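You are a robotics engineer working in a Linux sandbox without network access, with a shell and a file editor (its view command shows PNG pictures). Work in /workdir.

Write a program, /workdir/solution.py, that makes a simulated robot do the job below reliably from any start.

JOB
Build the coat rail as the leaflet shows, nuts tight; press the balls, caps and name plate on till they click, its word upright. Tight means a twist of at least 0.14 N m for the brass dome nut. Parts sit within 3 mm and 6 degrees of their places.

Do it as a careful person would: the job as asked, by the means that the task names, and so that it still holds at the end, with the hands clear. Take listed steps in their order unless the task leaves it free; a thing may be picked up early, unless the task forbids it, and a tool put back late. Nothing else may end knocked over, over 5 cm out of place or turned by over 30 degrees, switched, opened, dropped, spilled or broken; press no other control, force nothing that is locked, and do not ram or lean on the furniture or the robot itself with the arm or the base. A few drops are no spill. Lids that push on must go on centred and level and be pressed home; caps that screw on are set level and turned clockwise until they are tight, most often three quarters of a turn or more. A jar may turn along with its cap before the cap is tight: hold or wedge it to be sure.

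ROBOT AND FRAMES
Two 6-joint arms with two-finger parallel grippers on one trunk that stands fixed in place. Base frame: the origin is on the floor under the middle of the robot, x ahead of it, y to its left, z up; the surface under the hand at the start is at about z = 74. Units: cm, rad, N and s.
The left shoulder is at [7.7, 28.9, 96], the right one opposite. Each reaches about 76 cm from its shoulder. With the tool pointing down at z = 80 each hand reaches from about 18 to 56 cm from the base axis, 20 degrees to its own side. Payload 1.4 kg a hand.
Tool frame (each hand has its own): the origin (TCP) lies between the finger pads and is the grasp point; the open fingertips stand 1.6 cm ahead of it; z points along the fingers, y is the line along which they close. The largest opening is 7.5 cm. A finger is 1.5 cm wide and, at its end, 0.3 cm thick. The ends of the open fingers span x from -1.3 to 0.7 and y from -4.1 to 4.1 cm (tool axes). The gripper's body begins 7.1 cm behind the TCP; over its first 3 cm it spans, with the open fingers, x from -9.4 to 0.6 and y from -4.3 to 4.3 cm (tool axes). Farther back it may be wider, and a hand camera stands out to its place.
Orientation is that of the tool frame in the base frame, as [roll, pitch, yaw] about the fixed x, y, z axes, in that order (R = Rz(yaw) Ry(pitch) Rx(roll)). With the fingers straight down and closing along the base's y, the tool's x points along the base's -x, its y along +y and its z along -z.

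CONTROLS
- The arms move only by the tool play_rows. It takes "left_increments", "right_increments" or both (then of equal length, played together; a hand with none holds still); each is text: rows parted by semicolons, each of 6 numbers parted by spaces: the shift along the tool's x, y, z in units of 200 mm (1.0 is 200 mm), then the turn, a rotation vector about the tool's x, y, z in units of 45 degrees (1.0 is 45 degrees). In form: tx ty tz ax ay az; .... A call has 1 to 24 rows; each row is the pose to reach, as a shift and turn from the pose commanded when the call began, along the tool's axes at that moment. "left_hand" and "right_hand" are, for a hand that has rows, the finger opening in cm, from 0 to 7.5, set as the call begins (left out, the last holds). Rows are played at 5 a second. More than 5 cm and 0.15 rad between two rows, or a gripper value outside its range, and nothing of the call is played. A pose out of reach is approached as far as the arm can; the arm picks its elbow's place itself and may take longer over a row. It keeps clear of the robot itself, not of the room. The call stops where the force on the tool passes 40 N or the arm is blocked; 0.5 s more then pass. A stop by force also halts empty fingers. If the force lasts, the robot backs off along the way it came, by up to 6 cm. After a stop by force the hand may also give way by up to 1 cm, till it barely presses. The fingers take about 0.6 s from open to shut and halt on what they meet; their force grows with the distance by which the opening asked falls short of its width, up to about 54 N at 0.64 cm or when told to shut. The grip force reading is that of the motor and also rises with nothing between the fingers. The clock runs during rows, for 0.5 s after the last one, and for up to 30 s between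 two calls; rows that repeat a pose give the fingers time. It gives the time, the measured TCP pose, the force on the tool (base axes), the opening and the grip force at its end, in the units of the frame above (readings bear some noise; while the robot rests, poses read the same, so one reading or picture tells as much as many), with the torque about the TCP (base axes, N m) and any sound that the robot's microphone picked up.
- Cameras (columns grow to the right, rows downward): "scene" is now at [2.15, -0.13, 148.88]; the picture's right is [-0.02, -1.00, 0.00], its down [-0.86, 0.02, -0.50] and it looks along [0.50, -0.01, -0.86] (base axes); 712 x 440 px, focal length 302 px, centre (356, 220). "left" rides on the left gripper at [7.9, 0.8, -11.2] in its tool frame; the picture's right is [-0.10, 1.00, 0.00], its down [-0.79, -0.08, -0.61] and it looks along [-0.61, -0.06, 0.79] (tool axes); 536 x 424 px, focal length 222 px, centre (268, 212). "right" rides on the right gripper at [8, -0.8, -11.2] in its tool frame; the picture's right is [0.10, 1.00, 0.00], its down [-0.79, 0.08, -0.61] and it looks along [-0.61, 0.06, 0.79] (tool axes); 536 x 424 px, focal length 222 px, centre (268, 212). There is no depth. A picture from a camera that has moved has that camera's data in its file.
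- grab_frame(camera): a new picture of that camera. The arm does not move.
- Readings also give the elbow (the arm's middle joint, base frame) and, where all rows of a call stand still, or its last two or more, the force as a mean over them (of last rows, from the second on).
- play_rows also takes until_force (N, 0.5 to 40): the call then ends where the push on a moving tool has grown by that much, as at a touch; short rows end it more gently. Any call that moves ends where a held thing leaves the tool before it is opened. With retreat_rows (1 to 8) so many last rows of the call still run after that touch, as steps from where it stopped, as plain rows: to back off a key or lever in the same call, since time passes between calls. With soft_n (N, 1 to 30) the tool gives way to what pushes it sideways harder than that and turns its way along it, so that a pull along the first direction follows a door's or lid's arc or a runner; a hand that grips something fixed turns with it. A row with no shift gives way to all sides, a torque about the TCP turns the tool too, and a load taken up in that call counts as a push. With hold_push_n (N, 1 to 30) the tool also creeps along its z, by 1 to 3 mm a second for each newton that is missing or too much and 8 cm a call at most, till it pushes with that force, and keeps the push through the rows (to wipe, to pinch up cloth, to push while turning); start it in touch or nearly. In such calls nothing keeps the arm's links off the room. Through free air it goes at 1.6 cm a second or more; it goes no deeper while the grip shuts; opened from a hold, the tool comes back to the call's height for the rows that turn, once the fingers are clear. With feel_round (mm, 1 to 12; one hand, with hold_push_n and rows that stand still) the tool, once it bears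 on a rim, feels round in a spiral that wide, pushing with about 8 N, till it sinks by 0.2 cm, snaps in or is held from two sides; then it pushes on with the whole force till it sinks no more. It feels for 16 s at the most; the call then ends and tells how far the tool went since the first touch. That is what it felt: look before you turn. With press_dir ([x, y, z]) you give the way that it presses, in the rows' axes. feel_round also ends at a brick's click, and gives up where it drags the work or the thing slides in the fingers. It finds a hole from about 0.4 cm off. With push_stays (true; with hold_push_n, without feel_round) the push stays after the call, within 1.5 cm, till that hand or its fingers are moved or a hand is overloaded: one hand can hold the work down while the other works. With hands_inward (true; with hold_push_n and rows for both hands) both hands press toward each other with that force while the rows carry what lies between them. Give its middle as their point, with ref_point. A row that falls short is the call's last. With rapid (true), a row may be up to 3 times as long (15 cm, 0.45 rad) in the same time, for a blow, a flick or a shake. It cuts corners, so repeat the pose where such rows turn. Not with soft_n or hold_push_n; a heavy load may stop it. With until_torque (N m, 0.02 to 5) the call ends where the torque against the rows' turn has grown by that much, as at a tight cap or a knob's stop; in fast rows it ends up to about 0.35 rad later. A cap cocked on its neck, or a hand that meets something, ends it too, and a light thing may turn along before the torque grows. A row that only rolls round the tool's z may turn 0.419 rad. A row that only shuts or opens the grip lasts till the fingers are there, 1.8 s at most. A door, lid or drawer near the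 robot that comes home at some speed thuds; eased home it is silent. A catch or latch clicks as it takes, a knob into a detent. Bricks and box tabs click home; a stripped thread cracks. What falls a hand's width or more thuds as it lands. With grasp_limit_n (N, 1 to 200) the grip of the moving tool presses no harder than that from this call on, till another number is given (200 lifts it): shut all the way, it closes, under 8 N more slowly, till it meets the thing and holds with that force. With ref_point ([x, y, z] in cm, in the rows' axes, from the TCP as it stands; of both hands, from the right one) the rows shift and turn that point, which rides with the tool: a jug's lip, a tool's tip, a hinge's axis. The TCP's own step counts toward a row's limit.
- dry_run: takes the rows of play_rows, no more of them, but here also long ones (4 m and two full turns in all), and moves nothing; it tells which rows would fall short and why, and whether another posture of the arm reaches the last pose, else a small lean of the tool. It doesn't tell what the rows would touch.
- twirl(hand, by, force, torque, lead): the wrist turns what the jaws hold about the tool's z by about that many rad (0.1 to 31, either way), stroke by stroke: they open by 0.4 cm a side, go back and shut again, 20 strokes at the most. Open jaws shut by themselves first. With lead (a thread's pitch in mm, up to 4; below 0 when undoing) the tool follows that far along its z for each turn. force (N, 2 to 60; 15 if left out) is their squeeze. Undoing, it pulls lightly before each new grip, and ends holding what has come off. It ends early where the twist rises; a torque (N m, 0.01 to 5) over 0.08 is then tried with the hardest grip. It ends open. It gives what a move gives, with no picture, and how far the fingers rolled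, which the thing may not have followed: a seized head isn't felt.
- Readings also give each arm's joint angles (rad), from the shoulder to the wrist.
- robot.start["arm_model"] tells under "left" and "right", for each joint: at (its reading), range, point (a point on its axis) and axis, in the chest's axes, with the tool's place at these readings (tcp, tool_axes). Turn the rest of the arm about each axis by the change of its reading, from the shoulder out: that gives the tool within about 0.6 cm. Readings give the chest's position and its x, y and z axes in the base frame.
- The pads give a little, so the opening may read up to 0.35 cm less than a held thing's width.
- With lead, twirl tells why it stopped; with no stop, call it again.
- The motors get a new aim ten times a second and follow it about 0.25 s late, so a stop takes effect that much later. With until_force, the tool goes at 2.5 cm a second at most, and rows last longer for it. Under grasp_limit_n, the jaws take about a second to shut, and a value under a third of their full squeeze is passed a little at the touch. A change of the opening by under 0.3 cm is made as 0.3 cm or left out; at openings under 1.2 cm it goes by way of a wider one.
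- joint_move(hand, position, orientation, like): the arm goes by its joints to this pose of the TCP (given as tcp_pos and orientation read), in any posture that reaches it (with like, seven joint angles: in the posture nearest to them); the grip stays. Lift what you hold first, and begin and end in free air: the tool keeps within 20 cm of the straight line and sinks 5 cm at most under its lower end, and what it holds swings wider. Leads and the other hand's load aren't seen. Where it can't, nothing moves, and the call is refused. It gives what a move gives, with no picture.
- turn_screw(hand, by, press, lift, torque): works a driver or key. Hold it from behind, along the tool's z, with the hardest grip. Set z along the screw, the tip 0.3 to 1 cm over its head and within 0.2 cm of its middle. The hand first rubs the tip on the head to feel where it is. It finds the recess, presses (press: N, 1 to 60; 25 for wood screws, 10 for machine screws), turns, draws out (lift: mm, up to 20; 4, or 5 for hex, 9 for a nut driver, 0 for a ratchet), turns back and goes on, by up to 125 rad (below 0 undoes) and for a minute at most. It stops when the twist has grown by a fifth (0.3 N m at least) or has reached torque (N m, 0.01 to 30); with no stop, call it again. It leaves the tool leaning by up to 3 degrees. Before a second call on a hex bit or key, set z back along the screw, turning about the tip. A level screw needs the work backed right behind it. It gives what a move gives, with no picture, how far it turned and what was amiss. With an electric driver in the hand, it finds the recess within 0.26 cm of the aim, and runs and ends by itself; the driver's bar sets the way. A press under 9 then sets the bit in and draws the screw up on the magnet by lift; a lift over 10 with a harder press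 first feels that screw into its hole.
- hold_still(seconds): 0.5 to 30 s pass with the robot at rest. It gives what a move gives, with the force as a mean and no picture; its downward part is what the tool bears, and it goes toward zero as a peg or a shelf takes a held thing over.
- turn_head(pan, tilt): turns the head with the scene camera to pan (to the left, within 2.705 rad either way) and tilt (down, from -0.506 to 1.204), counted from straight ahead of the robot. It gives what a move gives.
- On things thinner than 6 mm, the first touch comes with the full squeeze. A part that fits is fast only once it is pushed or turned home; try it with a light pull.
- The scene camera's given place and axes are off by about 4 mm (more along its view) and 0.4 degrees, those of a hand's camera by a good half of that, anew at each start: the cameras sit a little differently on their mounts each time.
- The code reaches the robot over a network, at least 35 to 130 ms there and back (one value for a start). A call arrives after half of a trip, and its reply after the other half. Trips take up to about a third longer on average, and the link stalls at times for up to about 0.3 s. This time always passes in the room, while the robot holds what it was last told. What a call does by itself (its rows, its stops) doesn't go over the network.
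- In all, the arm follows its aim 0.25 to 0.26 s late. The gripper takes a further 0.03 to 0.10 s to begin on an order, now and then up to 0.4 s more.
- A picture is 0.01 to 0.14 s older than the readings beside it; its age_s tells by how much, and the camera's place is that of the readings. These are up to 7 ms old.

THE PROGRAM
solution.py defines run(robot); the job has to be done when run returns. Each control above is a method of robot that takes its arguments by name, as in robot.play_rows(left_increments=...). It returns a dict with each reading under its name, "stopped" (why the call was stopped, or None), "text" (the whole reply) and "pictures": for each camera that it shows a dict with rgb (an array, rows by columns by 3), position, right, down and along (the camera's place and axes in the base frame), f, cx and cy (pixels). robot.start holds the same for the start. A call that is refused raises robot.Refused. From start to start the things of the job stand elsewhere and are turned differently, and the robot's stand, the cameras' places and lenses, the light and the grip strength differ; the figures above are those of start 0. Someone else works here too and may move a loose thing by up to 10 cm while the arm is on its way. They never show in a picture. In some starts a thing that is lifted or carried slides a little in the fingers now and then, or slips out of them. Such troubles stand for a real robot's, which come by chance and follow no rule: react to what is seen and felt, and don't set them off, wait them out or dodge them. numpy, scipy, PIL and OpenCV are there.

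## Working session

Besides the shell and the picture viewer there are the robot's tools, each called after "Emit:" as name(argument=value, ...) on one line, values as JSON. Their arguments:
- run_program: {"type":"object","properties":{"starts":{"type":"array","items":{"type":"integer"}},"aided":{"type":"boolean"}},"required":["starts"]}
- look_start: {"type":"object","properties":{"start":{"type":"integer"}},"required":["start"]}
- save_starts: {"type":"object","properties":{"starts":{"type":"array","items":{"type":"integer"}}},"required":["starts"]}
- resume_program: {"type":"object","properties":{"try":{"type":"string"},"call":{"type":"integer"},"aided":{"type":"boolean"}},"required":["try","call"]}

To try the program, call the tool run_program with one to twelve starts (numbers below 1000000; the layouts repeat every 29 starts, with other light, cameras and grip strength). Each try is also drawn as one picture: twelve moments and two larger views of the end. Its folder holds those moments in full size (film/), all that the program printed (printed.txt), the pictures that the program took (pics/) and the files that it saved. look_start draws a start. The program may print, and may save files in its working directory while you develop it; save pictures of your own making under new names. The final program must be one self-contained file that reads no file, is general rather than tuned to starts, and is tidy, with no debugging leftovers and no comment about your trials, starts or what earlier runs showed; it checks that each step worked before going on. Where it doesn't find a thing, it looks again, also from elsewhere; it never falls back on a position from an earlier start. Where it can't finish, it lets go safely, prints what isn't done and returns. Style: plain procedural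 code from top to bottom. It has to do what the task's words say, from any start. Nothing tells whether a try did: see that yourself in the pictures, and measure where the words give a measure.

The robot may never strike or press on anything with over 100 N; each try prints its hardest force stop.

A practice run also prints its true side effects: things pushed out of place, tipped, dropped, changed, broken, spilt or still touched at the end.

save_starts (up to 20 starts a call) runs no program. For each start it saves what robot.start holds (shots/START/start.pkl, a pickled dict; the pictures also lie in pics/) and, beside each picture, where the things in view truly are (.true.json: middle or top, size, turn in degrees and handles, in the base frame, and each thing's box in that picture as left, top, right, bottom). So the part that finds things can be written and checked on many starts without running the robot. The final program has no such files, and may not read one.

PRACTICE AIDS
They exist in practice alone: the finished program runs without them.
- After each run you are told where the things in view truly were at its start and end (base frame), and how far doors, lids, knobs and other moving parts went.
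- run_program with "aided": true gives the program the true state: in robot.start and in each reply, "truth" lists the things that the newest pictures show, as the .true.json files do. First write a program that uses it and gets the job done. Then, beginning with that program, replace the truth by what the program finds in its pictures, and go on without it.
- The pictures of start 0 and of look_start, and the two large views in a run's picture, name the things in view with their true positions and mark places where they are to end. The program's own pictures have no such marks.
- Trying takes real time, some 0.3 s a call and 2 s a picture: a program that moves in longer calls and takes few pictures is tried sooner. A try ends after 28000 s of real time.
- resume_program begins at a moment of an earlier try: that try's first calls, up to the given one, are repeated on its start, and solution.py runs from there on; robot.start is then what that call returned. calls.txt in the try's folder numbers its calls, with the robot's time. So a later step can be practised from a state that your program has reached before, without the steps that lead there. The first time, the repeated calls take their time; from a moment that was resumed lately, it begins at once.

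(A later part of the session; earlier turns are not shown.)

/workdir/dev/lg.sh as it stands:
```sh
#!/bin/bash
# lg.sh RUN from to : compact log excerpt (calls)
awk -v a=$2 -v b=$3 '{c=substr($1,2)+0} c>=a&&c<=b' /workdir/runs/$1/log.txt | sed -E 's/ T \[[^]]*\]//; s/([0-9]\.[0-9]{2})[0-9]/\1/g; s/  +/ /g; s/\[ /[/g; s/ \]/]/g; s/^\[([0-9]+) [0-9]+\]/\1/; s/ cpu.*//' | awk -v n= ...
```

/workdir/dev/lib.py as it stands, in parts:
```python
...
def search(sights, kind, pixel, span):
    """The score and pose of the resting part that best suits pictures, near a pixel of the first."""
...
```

View /workdir/v/a.png

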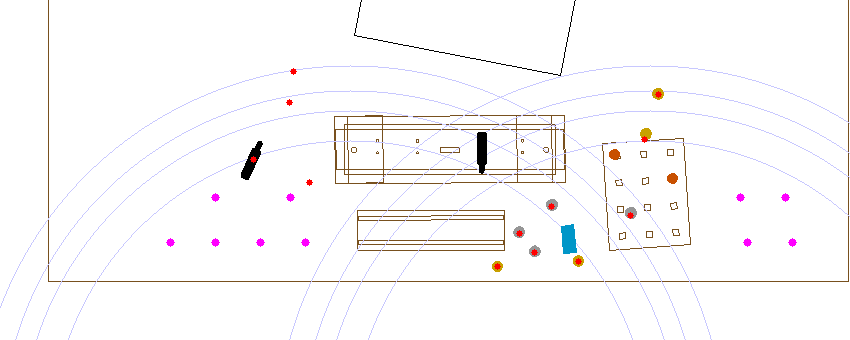

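```bash
cd /workdir/dev; f(){ ./lg.sh $1 $2 $3 | grep -v " lower \|truth\| rail \|held \|neighbour" | sed -E 's/ gap [0-9.]+//' | cut -c1-110 | awk '/ push /{k++; if(k%4!=1) next} {print}'; echo; }; f 037_start18 1050 1097 | tail -12; f 037_start8 1235 1280 | tail -12;  f 037_start49 1905 1949 | tail -12; f 037_start49 2255 2300 | tail -12; f 037_start9 1825 1871 | tail -12
```

```text
1060 CHECKPOINT hover ball 2 call 1060
1063 tap 0 0.79 [0.07 0.23 0.78] F [0.7 1. 5.2]
1067 tap 1 0.79 [0.05 0.19 0.77] F [0. -0.6 5.6]
1069 tap 2 0.77 [0.14 0.22 0.77] F [0.4 0.1 4.8]
1074 tap 3 0.80 [0.00 0.31 0.77] F [0. -0.6 5.9]
1078 tap 4 0.23 [0.04 -0.21 0.19] F [0.5 -1.5 6.3]
1079 push [0.00 -0.18 0.14] F [-0.5 -0.7 7.6]
1083 push [-0.12 -0.16 -0.11] F [-2. -5.3 15.7]
1087 push [-0.19 -0.13 -0.42] F [-4.8 -10.8 25.1]
1091 push [-0.36 -0.18 -1.15] F [-5.2 -12.2 28.1]
1096 TROUBLE a ball does not snap in

1248 hover [-0.06 0.07 1.97] [-0.03 0.05 0.07] 0.55 yaw 50 pitch 50
1250 hover [-0.07 0.06 0.96] [0.05 0.01 0.06] 0.54 yaw 50 pitch 50
1252 hover [0.05 0.04 1.60] [0.05 -0.02 0.01] 0.54 yaw 50 pitch 50
1252 CHECKPOINT hover ball 2 call 1252
1262 tap 0 0.25 [-0.05 0.09 0.16] F [-2.9 -3.9 8.3]
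1263 push [-0.06 0.07 0.10] F [-3.8 -5. 9.5]
1267 push [-0.09 0.06 -0.18] F [-8.8 -9.9 18.1]
1271 push [-0.08 0.08 -0.51] F [-11.6 -14.7 24.2]
1275 push [-0.11 0.02 -1.36] F [-12.6 -15.7 26.6]
1276 >> play_rows {} ['heard: snap']
1279 TROUBLE a ball does not snap in

1909 shut 2.08 2.20
1915 hover [-0.00 0.10 2.45] [0.01 -0.08 -0.02] 0.40 yaw 0 pitch 50
1917 hover [-0.02 0.03 1.57] [0.00 -0.18 -0.02] 0.40 yaw 0 pitch 50
1919 hover [0.03 -0.06 1.40] [0.01 -0.15 -0.01] 0.40 yaw -0 pitch 50
1921 hover [0.00 -0.07 1.21] [0.00 -0.08 -0.02] 0.40 yaw 0 pitch 50
1921 CHECKPOINT hover ball 0 call 1921
1930 tap 0 0.52 [1.04 -0.14 0.51] F [1.7 -1.2 2.9]
1937 tap 1 0.16 [1.09 -0.24 0.16] F [-0.3 -0.4 5.1]
1938 push [1.21 -0.23 0.07] F [0.2 -0.2 5.4]
1942 push [1.38 -0.30 -0.88] F [-0.1 -0.3 3.7]
1948 TROUBLE a ball does not snap in

2266 hover [0.13 -0.18 2.21] [-0.11 0.21 -0.02] 0.41 yaw 0 pitch 50
2268 hover [-0.18 0.48 1.97] [0.08 -0.20 -0.06] 0.26 yaw -0 pitch 50
2270 hover [-0.05 -0.12 1.41] [0.04 -0.00 0.02] 0.43 yaw -0 pitch 50
2272 hover [0.00 -0.10 1.22] [-0.02 0.05 -0.00] 0.45 yaw -0 pitch 50
2272 CHECKPOINT hover ball 3 call 2272
2275 tap 0 0.96 [0.10 -0.15 0.89] F [-2.4 0.7 7.3]
2278 tap 1 0.91 [0.04 -0.15 0.90] F [-3.3 -0.9 5.5]
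2288 tap 2 0.28 [1.10 0.42 0.28] F [2.9 0.8 2.9]
2289 push [1.11 0.44 0.13] F [1.5 0.9 2.5]
2293 push [1.39 0.68 -0.70] F [2. 0.7 0.5]
2299 TROUBLE a ball does not snap in

1841 hover [0.00 0.08 2.34] [0.05 -0.00 0.01] 0.29 yaw 0 pitch 41
1843 hover [0.01 0.02 1.10] [0.05 0.02 -0.00] 0.28 yaw 0 pitch 40
1845 hover [-0.05 0.04 1.16] [0.07 0.01 0.02] 0.29 yaw 0 pitch 40
1847 hover [0.02 -0.06 1.14] [0.06 0.01 0.01] 0.28 yaw 0 pitch 41
1847 CHECKPOINT hover ball 1 call 1847
1856 tap 0 -0.42 [-0.07 -0.00 -0.42] F [-3. 1. 4.]
1857 push [-0.07 -0.01 -0.45] F [-3.5 -0.3 9.4]
1861 push [-0.03 0.11 -0.70] F [-8.3 1.5 17.2]
1865 push [-0.02 0.11 -1.08] F [-14.2 2.1 25.7]
1867 >> play_rows {} ['heard: snap']
1870 TROUBLE a ball does not snap in
```

```bash
cd /workdir/dev; cat > sn.py <<'EOF'
import glob,re,sys,numpy as np
for run in sys.argv[1:]:
  for d in sorted(glob.glob('/workdir/runs/%s_start*'%run)):
    out=[]; kind=None; last=None; pitch=None; snap=False
    for l in open(d+'/log.txt'):
        m=re.search(r'CHECKPOINT hover (\w+)',l)
        if m: kind=m[1]; last=None
        m=re.search(r'pitch (-?\d+)$',l) if ' hover ' in l else None
        if m: pitch=m[1]
        m=re.search(r' push \[([^]]*)\] F \[([^]]*)\]',l)
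        if m:
            F=np.array(m[2].split(),float); z=float(m[1].split()[2])
            if not snap: last=(F,z)
            else: snap=False
        if 'heard: snap' in l:
            out.append('%s%s:%s'%(kind[0],pitch,'%.0f/%.0f(%.1f)'%(last[0][2],np.hypot(*last[0][:2]),last[1]) if last else '-')); snap=True; last=None
        if 'does not snap' in l: out.append('X%s'%('%.0f/%.0f'%(last[0][2],np.hypot(*last[0][:2])) if last else '')); snap=False
    print(d[-9:].replace('start',''),' '.join(out))
EOF
python sn.py 032 037
```

```text
32_1 b40:26/14(-0.5) b10:12/4(0.0) b50:21/13(-0.3) b40:13/4(-0.1) c52:24/18(-0.4) c40:24/10(-0.6)
2_11 b10:20/1(-0.1) b40:15/5(-0.0) b10:20/1(-0.2) b10:23/1(-0.3) c51:10/7(-0.1) c20:19/1(-0.4) n19:21/2(-0.4)
2_12 b10:22/1(-0.3) b20:20/3(-0.1) b10:22/2(-0.2) b10:18/0(-0.1) c40:10/5(-0.1) c40:14/6(-0.3) n-0:17/1(-0.0)
2_13 b10:24/1(-0.2) b10:23/0(-0.2) b30:25/9(-0.3) b30:18/3(-0.3) c40:16/7(-0.2) c30:14/4(-0.3) n23:26/2(-0.4)
2_14 b10:13/1(-0.2) b10:15/2(-0.1) b10:20/1(-0.2) b-30:11/5(0.0) c10:14/2(-0.0) c20:13/2(-0.2) n19:11/4(-0.1)
32_2 b10:22/4(-0.1) b10:24/1(-0.1) b10:27/2(-0.2) c40:22/10(-0.4) c30:28/11(-0.6) n20:15/1(0.0)
32_3 
32_4 b10:13/1(-0.1) b40:25/14(-0.2) X27/22 b50:13/1(0.0) b40:15/7(-0.2) c40:20/10(-0.4) c40:20/9(-0.4) n18:25/2(-0.4)
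32_5 b10:24/0(-0.3) b10:15/1(-0.0) b-30:11/4(0.1) c10:17/2(-0.2) c10:6/1(-0.1) n18:15/3(-0.2)
32_6 b10:16/1(-0.2) b10:26/2(-0.3) b50:13/8(-0.3) b20:25/6(-0.2) c30:15/3(-0.2) c40:18/6(-0.4) n-0:22/1(-0.2)
32_7 b40:17/6(0.1) b0:24/2(-0.1) b40:19/7(-0.4) b10:15/1(-0.1) c40:10/5(-0.0) c20:17/1(-0.3) n17:17/1(-0.2)
32_8 b10:23/1(-0.2) b10:25/2(-0.2) X2/1 b10:24/2(-0.2) b40:16/7(-0.0) c30:12/5(-0.2) c30:16/6(-0.3)
7_10 b20:23/5(-0.4) b20:25/5(-0.4) b30:26/8(-0.5) b40:24/11(-0.5) c20:16/1(-0.2) c39:13/5(-0.2) n52:12/7(-0.2)
7_15 b10:8/2(0.1) b10:24/1(-0.1) b30:13/2(-0.1) b20:12/1(-0.2) c40:27/12(-0.3) c10:23/0(-0.2) n19:19/1(-0.1)
7_16 b10:- b30:18/6(-0.1) b10:12/1(-0.0) b30:25/10(-0.2) c40:13/4(-0.2) c40:27/12(-0.5) n19:19/1(-0.2)
7_17 b10:13/1(-0.1) b20:21/4(-0.2) b10:11/1(0.1) b20:21/3(-0.1) c50:18/12(-0.3) c10:10/3(-0.1) n21:20/3(-0.3)
7_18 b20:7/4(0.0) b10:12/1(-0.0) X29/16 b40:27/2(-0.2) b20:20/3(-0.4) c40:19/8(-0.2) c20:20/2(-0.3) n-9:9/1(-0.1)
7_19 b10:13/1(-0.1) b10:- b10:17/1(-0.2) b20:16/2(-0.1) c51:12/7(-0.1) c20:16/1(-0.5) n19:13/1(-0.1)
7_22 b10:22/1(-0.2) b10:20/1(-0.1) b20:13/2(-0.1) b10:16/3(-0.1) c10:18/1(-0.1) c20:20/3(-0.3) n20:17/2(-0.2)
7_23 b10:24/2(-0.3) b40:12/6(0.0) b50:24/15(-0.5) b10:19/0(-0.3) c40:22/10(-0.3) c29:5/5(-0.1) n19:15/0(-0.1)
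7_28 b50:18/13(-0.4) b20:19/4(-0.1) b20:23/4(-0.2) b20:22/3(-0.1) c50:20/12(-0.3) c10:26/2(-0.4) n-0:26/2(-0.3)
7_49 X0/3 b30:12/2(-0.2) b30:21/6(-0.4) b50:21/19(-0.6) X1/1 b40:18/8(-0.4) c40:16/6(-0.3) c40:13/4(-0.3) n51:24/15(-0.5)
37_8 b10:23/1(-0.2) b10:24/1(-0.2) b50:27/20(-1.4) X b40:18/8(-0.0) c30:10/3(-0.1) c40:14/5(-0.3) n-1:16/1(-0.1)
37_9 b30:18/6(-0.2) b41:26/14(-1.4) X b40:24/14(-0.5) c40:12/6(-0.1) c41:23/12(-0.6)
```

```bash
cd /workdir/dev; f(){ ./lg.sh $1 $2 $3 | grep -v " lower \| rail \|held \|neighbour\|check" | sed -E 's/ gap [0-9.]+//' | cut -c1-125; echo; }; f 037_start15 70 84 | tail -5; grep -A2 "examine.*ball" ../runs/037_start15/log.txt | grep -c "examine"; f 037_start28 1005 1045 | grep -v "^10[23][0-9] truth" | tail -7; f 037_start16 1395 1435 | tail -8; f 037_start16 1590 1650 | grep -v MIRAGE| head -16; f 037_start18 1310 1340 | head -9
```

```text
80 truth [57.0, -1.6, 75.0] err [0.05 0.03 -0.03] yaw 63.00 tilt 0
80 plan right staged 2.67 3.70 yaw 60 pitch 30 [2.2]
82 over [-0.00 0.00 0.00] 0.00
82 TROUBLE in gather a ball has moved

7
1023 plan left staged 6.59 3.70 yaw -95 pitch 2 [2.2]
1025 over [-0.02 -0.01 0.00] 0.01
1025 TROUBLE a ball has moved
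1040 examine right ball [35.19 -37.87 75.01] -> [35.07 -37.79 75.07] tilt 0 yaw 0 [0.57 0.68 0.42]
1040 truth [35.0, -37.8, 75.0] err [0.08 0. 0.07] yaw 52.00 tilt 0
1040 plan right direct 0.95 3.70 yaw 60 pitch 50 [2.2]

1422 truth [57.9, 5.2, 75.0] err [-11.41 34.54 9.25] yaw 55.00 tilt 0
1430 examine right ball [35.02 -23.72 75.01] -> [34.77 -23.63 75.11] tilt 0 yaw 0 [0.69 0.65 0.29]
1430 truth [34.7, -23.6, 75.0] err [0.08 -0.04 0.11] yaw -114.00 tilt 0
1430 plan right staged 2.78 3.70 yaw 50 pitch -0 [2.2]
1432 over [0.03 -0.00 0.01] 0.49
1434 down [0.00 0.03 -0.02] [-1.1 0.3 0.]
1435 shut 2.05 2.20

1593 truth [46.4, 18.4, 84.0] err [0.06 -0.04 0.02] yaw -46.00 tilt 0
1593 CHECKPOINT done ball 2 call 1593
1602 examine left ball [23.86 66.64 75.01] -> [22.74 65.66 75.83] tilt 37 yaw 78 [0.08 0.01 0.03]
1602 truth [46.5, 39.5, 84.0] err [-23.75 26.17 -8.17] yaw -34.00 tilt 0
1608 examine left ball [23.92 63.57 75.01] -> [23.27 64.24 76.96] tilt 35 yaw 91 [0.05 0.01 0.02]
1608 truth [46.5, 39.5, 84.0] err [-23.22 24.74 -7.04] yaw -34.00 tilt 0
1614 examine left ball [29.13 100.57 75.01] -> [27.85 100.44 76.95] tilt 145 yaw 81 [0.04 0.02 0.02]
1614 truth [46.5, 39.5, 84.0] err [-18.64 60.94 -7.05] yaw -34.00 tilt 0
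1621 examine left ball [28.39 97.06 75.01] -> [28.43 98.11 76.73] tilt 44 yaw 61 [0.01 0.01 0.01]
1621 truth [46.5, 39.5, 84.0] err [-18.06 58.62 -7.26] yaw -34.00 tilt 0
1632 examine left ball [58.17 5.14 75.01] -> [57.91 5.12 75.09] tilt 0 yaw 0 [0.41 0.56 0.61]
1632 truth [57.9, 5.2, 75.0] err [0.02 -0.08 0.09] yaw 55.00 tilt 0
1632 plan left direct 0.16 3.70 yaw 0 pitch 30 [2.2]
1638 tip [-2.71 -14.54 6.26] [0. 0.00 -0.01] [0.24 0.28 0.27]
1640 over [-0.02 -0.04 0.00] 0.38
1642 down [0.02 0.01 -0.05] [-0.9 -0.4 1.1]
1310 examine left name [22.50 7.34 74.5] -> [22.49 7.43 74.55] tilt 0 yaw 15 [0.74 0.95 0.96]
1310 plan left direct 2.48 7.04 yaw 15 pitch -20 [5.54]
1318 over [0.16 0.08 0.01] 0.47
1320 down [-0.04 0.00 -0.03] [-1.1 -0.6 -0.4]
1321 shut 5.50 5.54
1324 put [24.5 51. 74.] tilt 0 0.00 -1.00 0.00
1329 landed [-0.02 -0.01 -0.15] [-1. -1.7 4.3]
```

```bash
cd /workdir/dev; f(){ ./lg.sh $1 $2 $3 | grep -v " lower \| rail \|held \|neighbour" | sed -E 's/ gap [0-9.]+//' | cut -c1-125; echo; }; f 037_start16 175 200 | head -14; f 037_start16 540 744 | grep "tap\|plan" | awk 'NR%7==1' | head -9;  f 037_start16 1080 1125 | awk '/stroke/{k++; if(k%3) next} {print}' | tail -10; f 037_start17 668 725 | head -18; f 037_start49 1440 1510 | head -16
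```

```text
175 examine left green [29.99 13.99 75.7] -> [29.9 14.12 75.76] tilt 0 yaw 169 [0.39 0.28 0.49]
175 truth [29.9, 14.2, 75.7] err [-0. -0.07 0.07] yaw -101.00 tilt 0
175 ASIDE nut [30.53 15.29 76.79]
181 examine left nut [30.53 15.29 76.79] -> [30.56 15.39 76.78] tilt 0 yaw -0 [0.53 0.47 0.53]
181 truth [30.5, 15.3, 76.7] err [0.07 0.09 0.08] yaw -10.00 tilt 0
188 examine right nut [30.56 15.39 76.78] -> [30.83 15.25 77.84] tilt 0 yaw -0 [0.17 0.1 0.31]
188 truth [30.5, 15.3, 76.7] err [0.34 -0.05 1.14] yaw -10.00 tilt 0
188 TROUBLE a nut is not where it was seen
197 check plate 2 [-0.02 -0. 0.17] [0.00 0.02 -0.01] [0.04 0.03 0.02]
197 truth [49.6, 31.5, 76.8] err [-0.04 -13.05 0.32] yaw -90.00 tilt 0

552 tap 0 2.54 [0.47 0.00 2.15] F [-6.3 1.8 20.6]
569 tap 7 1.79 [0.30 -0.29 1.73] F [-1.4 0.5 7.1]
591 tap 14 1.76 [0.13 0.12 1.72] F [-1.6 0.1 6.4]
635 tap 5 1.61 [0.55 -0.09 1.56] F [-3.6 0.2 6.8]
659 tap 12 1.62 [0.53 -0.38 1.54] F [-4.2 0.5 7.8]
702 tap 3 1.63 [0.57 0.10 1.57] F [-2.3 0.6 7.3]
724 tap 10 1.60 [0.64 -0.33 1.56] F [-3.8 1. 6.4]
1090 pull [-0.09 -0.08 0.22] [-3.1 1.4 -9.2]
1097 stroke 6.3 0.01 3.13 True [0.16 0.23 0.13] F [4. 0.5 -1.2]
1103 stroke 15.6 0.01 3.14 True [0.14 0.21 0.02] F [2.4 0. 0.]
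1109 stroke 25.0 0.01 3.13 True [0.13 0.26 -0.09] F [0.5 1.3 0.7]
1115 stroke 34.4 0.01 3.15 True [1.22 -0.03 -0.06] F [5.9 -0.5 -0.4]
1115 TROUBLE a nut has come off
1122 check nut 1 [-0.03 0.00 -0.01] [0.02 0.02 -0.] [0.37 0.31 0.38]
1122 truth [50.8, 31.4, 78.3] err [0.01 0.06 0.03] yaw -65.00 tilt 0
1124 plan left direct 1.71 3.64 yaw -30 pitch -2 [2.14]

669 check nut 1 [0.82 -0.09 -0.56] [0.00 -0.01 0.] [0.2 0.23 0.04]
669 truth [50.8, 29.5, 78.3] err [0.81 -8.07 -0.6] yaw 101.00 tilt 0
678 examine left nut [51.60 21.42 77.70] -> [50.58 20.36 79.04] tilt 86 yaw -88 [0.08 0.12 0.08]
678 truth [50.8, 29.5, 78.3] err [-0.21 -9.14 0.74] yaw 101.00 tilt 0
678 TROUBLE a nut is not where it was seen
685 check nut 1 [0.33 -0.11 -0.55] [-0.00 0.01 -0.] [0.03 0.04 0.09]
685 truth [50.8, 29.5, 78.3] err [0.32 -8.11 -0.57] yaw 101.00 tilt 0
694 examine right nut [44.05 -19.03 75.75] -> [43.65 -18.74 75.59] tilt 0 yaw 0 [0.59 0.59 0.38]
694 truth [43.6, -18.8, 75.7] err [0.05 0.05 -0.1] yaw -31.00 tilt 0
702 examine left nut [43.65 -18.74 75.59] -> [43.95 -18.45 75.96] tilt 0 yaw 0 [0.61 0.02 0.02]
702 truth [41.7, -14.7, 75.7] err [2.26 -3.76 0.26] yaw -31.00 tilt 0
702 TROUBLE a nut is not where it was seen
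709 check nut 1 [0.75 -0.10 -0.43] [0.01 -0.02 -0.] [0.12 0.18 0.05]
709 truth [50.8, 29.5, 78.3] err [0.78 -8.06 -0.4] yaw 101.00 tilt 0
718 examine left nut [31.21 -7.38 74.85] -> [31.29 -7.41 74.86] tilt 0 yaw -0 [0.60 0.56 0.56]
718 truth [31.2, -7.3, 74.9] err [0.09 -0.11 -0.04] yaw 155.00 tilt 0
718 plan left direct 1.68 3.64 yaw 10 pitch 0 [2.14]

1448 check nut 3 [0.36 -0.01 -0.32] [0.00 -0.00 0.] [0.06 0.05 0.04]
1448 truth [65.8, 8.5, 78.3] err [0.41 -7.96 -0.29] yaw 13.00 tilt 0
1457 examine right nut [61.41 -22.95 75.75] -> [61.37 -22.76 75.58] tilt 0 yaw -0 [0.59 0.27 0.43]
1457 truth [61.4, -22.9, 75.7] err [-0.03 0.14 -0.11] yaw -18.00 tilt 0
1457 plan right direct 10.51 3.64 yaw 10 pitch 50 [2.14]
1465 over [0.02 -0.22 0.03] 0.40
1467 down [-0.04 -0.02 0.06] [-1.4 1.7 1.4]
1468 shut 2.10 2.14
1474 hover [0.19 -0.37 1.98] [-0.20 0.27 -0.00] 0.32 yaw 0 pitch 50
1476 hover [-0.06 -0.13 1.25] [-0.15 0.31 0.16] 0.30 yaw 0 pitch 50
1478 hover [0.15 0.02 1.60] [-0.24 0.32 -0.00] 0.31 yaw -0 pitch 50
1480 hover [0. -0.04 1.01] [-0.25 0.33 -0.03] 0.31 yaw -0 pitch 50
1480 CHECKPOINT hover nut 3 call 1480
1487 started 0.23 0.00 0.24 [0.15 -0.26 0.59] F [-6.9 -3.5 3.5]
1488 pull [-0.05 0.04 0.13] [1.9 1.5 1.7]
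1488 pull [-0.05 0.04 0.13] [1.9 1.5 1.7]
```

```bash
cd /workdir; ls dev; wc -l dev/m*.py
```

```text
big0.pkl
build.sh
crops.py
d_head.py
dv.py
e1.py
e2.py
e3.py
e4.py
e5.py
e6.py
ed.py
exam.pkl
fit.py
fx.pkl
k0.py
lg.sh
lib.py
m1_base.py
m1b_shapes.py
m2_vision.py
m3_calib.py
m4_colour.py
m5_fit.py
m6_scene.py
m7_space.py
m8_examine.py
m90_plan.py
m91_handle.py
m92_seat.py
m93_run.py
old
ortho.py
pba.py
rnd.py
round.pkl
round2.pkl
round3.pkl
sfm.py
shp.py
sn.py
sv.py
t1.py
t10.py
t11.py
t12.py
t13.py
t14.py
t15.py
t16.py
t17.py
t18.py
t19.py
t2.py
t20.py
t21.py
t22.py
t23.py
t24.py
t25.py
t26.py
t27.py
t3.py
t30.py
t31.py
t32.py
t33.py
t34.py
t35.py
t36.py
t37.py
t38.py
t39.py
t4.py
t40.py
t41.py
t42.py
t43.py
t44.pkl
t44.py
t45.py
t46.py
t47.py
t48.py
t5.py
t50.py
t51.py
t52.py
t53.py
t54.py
t55.py
t56.py
t57.py
t58.py
t59.py
t6.py
t60.py
t61.py
t62.py
t63.py
t64.py
t65.py
t66.py
t7.py
t70.py
t71.py
t72.py
t73.py
t74.py
t75.py
t8.py
t9.py
tr.sh
x0.py
x1.py
x10.py
x11.py
x12.py
x13.py
x14.py
x2.py
x3.py
x4.py
x5.py
y1.py
y2.py
y3.py
y4.py
y5.py
y6.py
z1.py
z2.py
   316 dev/m1_base.py
    86 dev/m1b_shapes.py
    69 dev/m2_vision.py
   152 dev/m3_calib.py
    44 dev/m4_colour.py
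   113 dev/m5_fit.py
   212 dev/m6_scene.py
   246 dev/m7_space.py
   154 dev/m8_examine.py
   299 dev/m90_plan.py
   294 dev/m91_handle.py
   247 dev/m92_seat.py
   119 dev/m93_run.py
  2351 total
```

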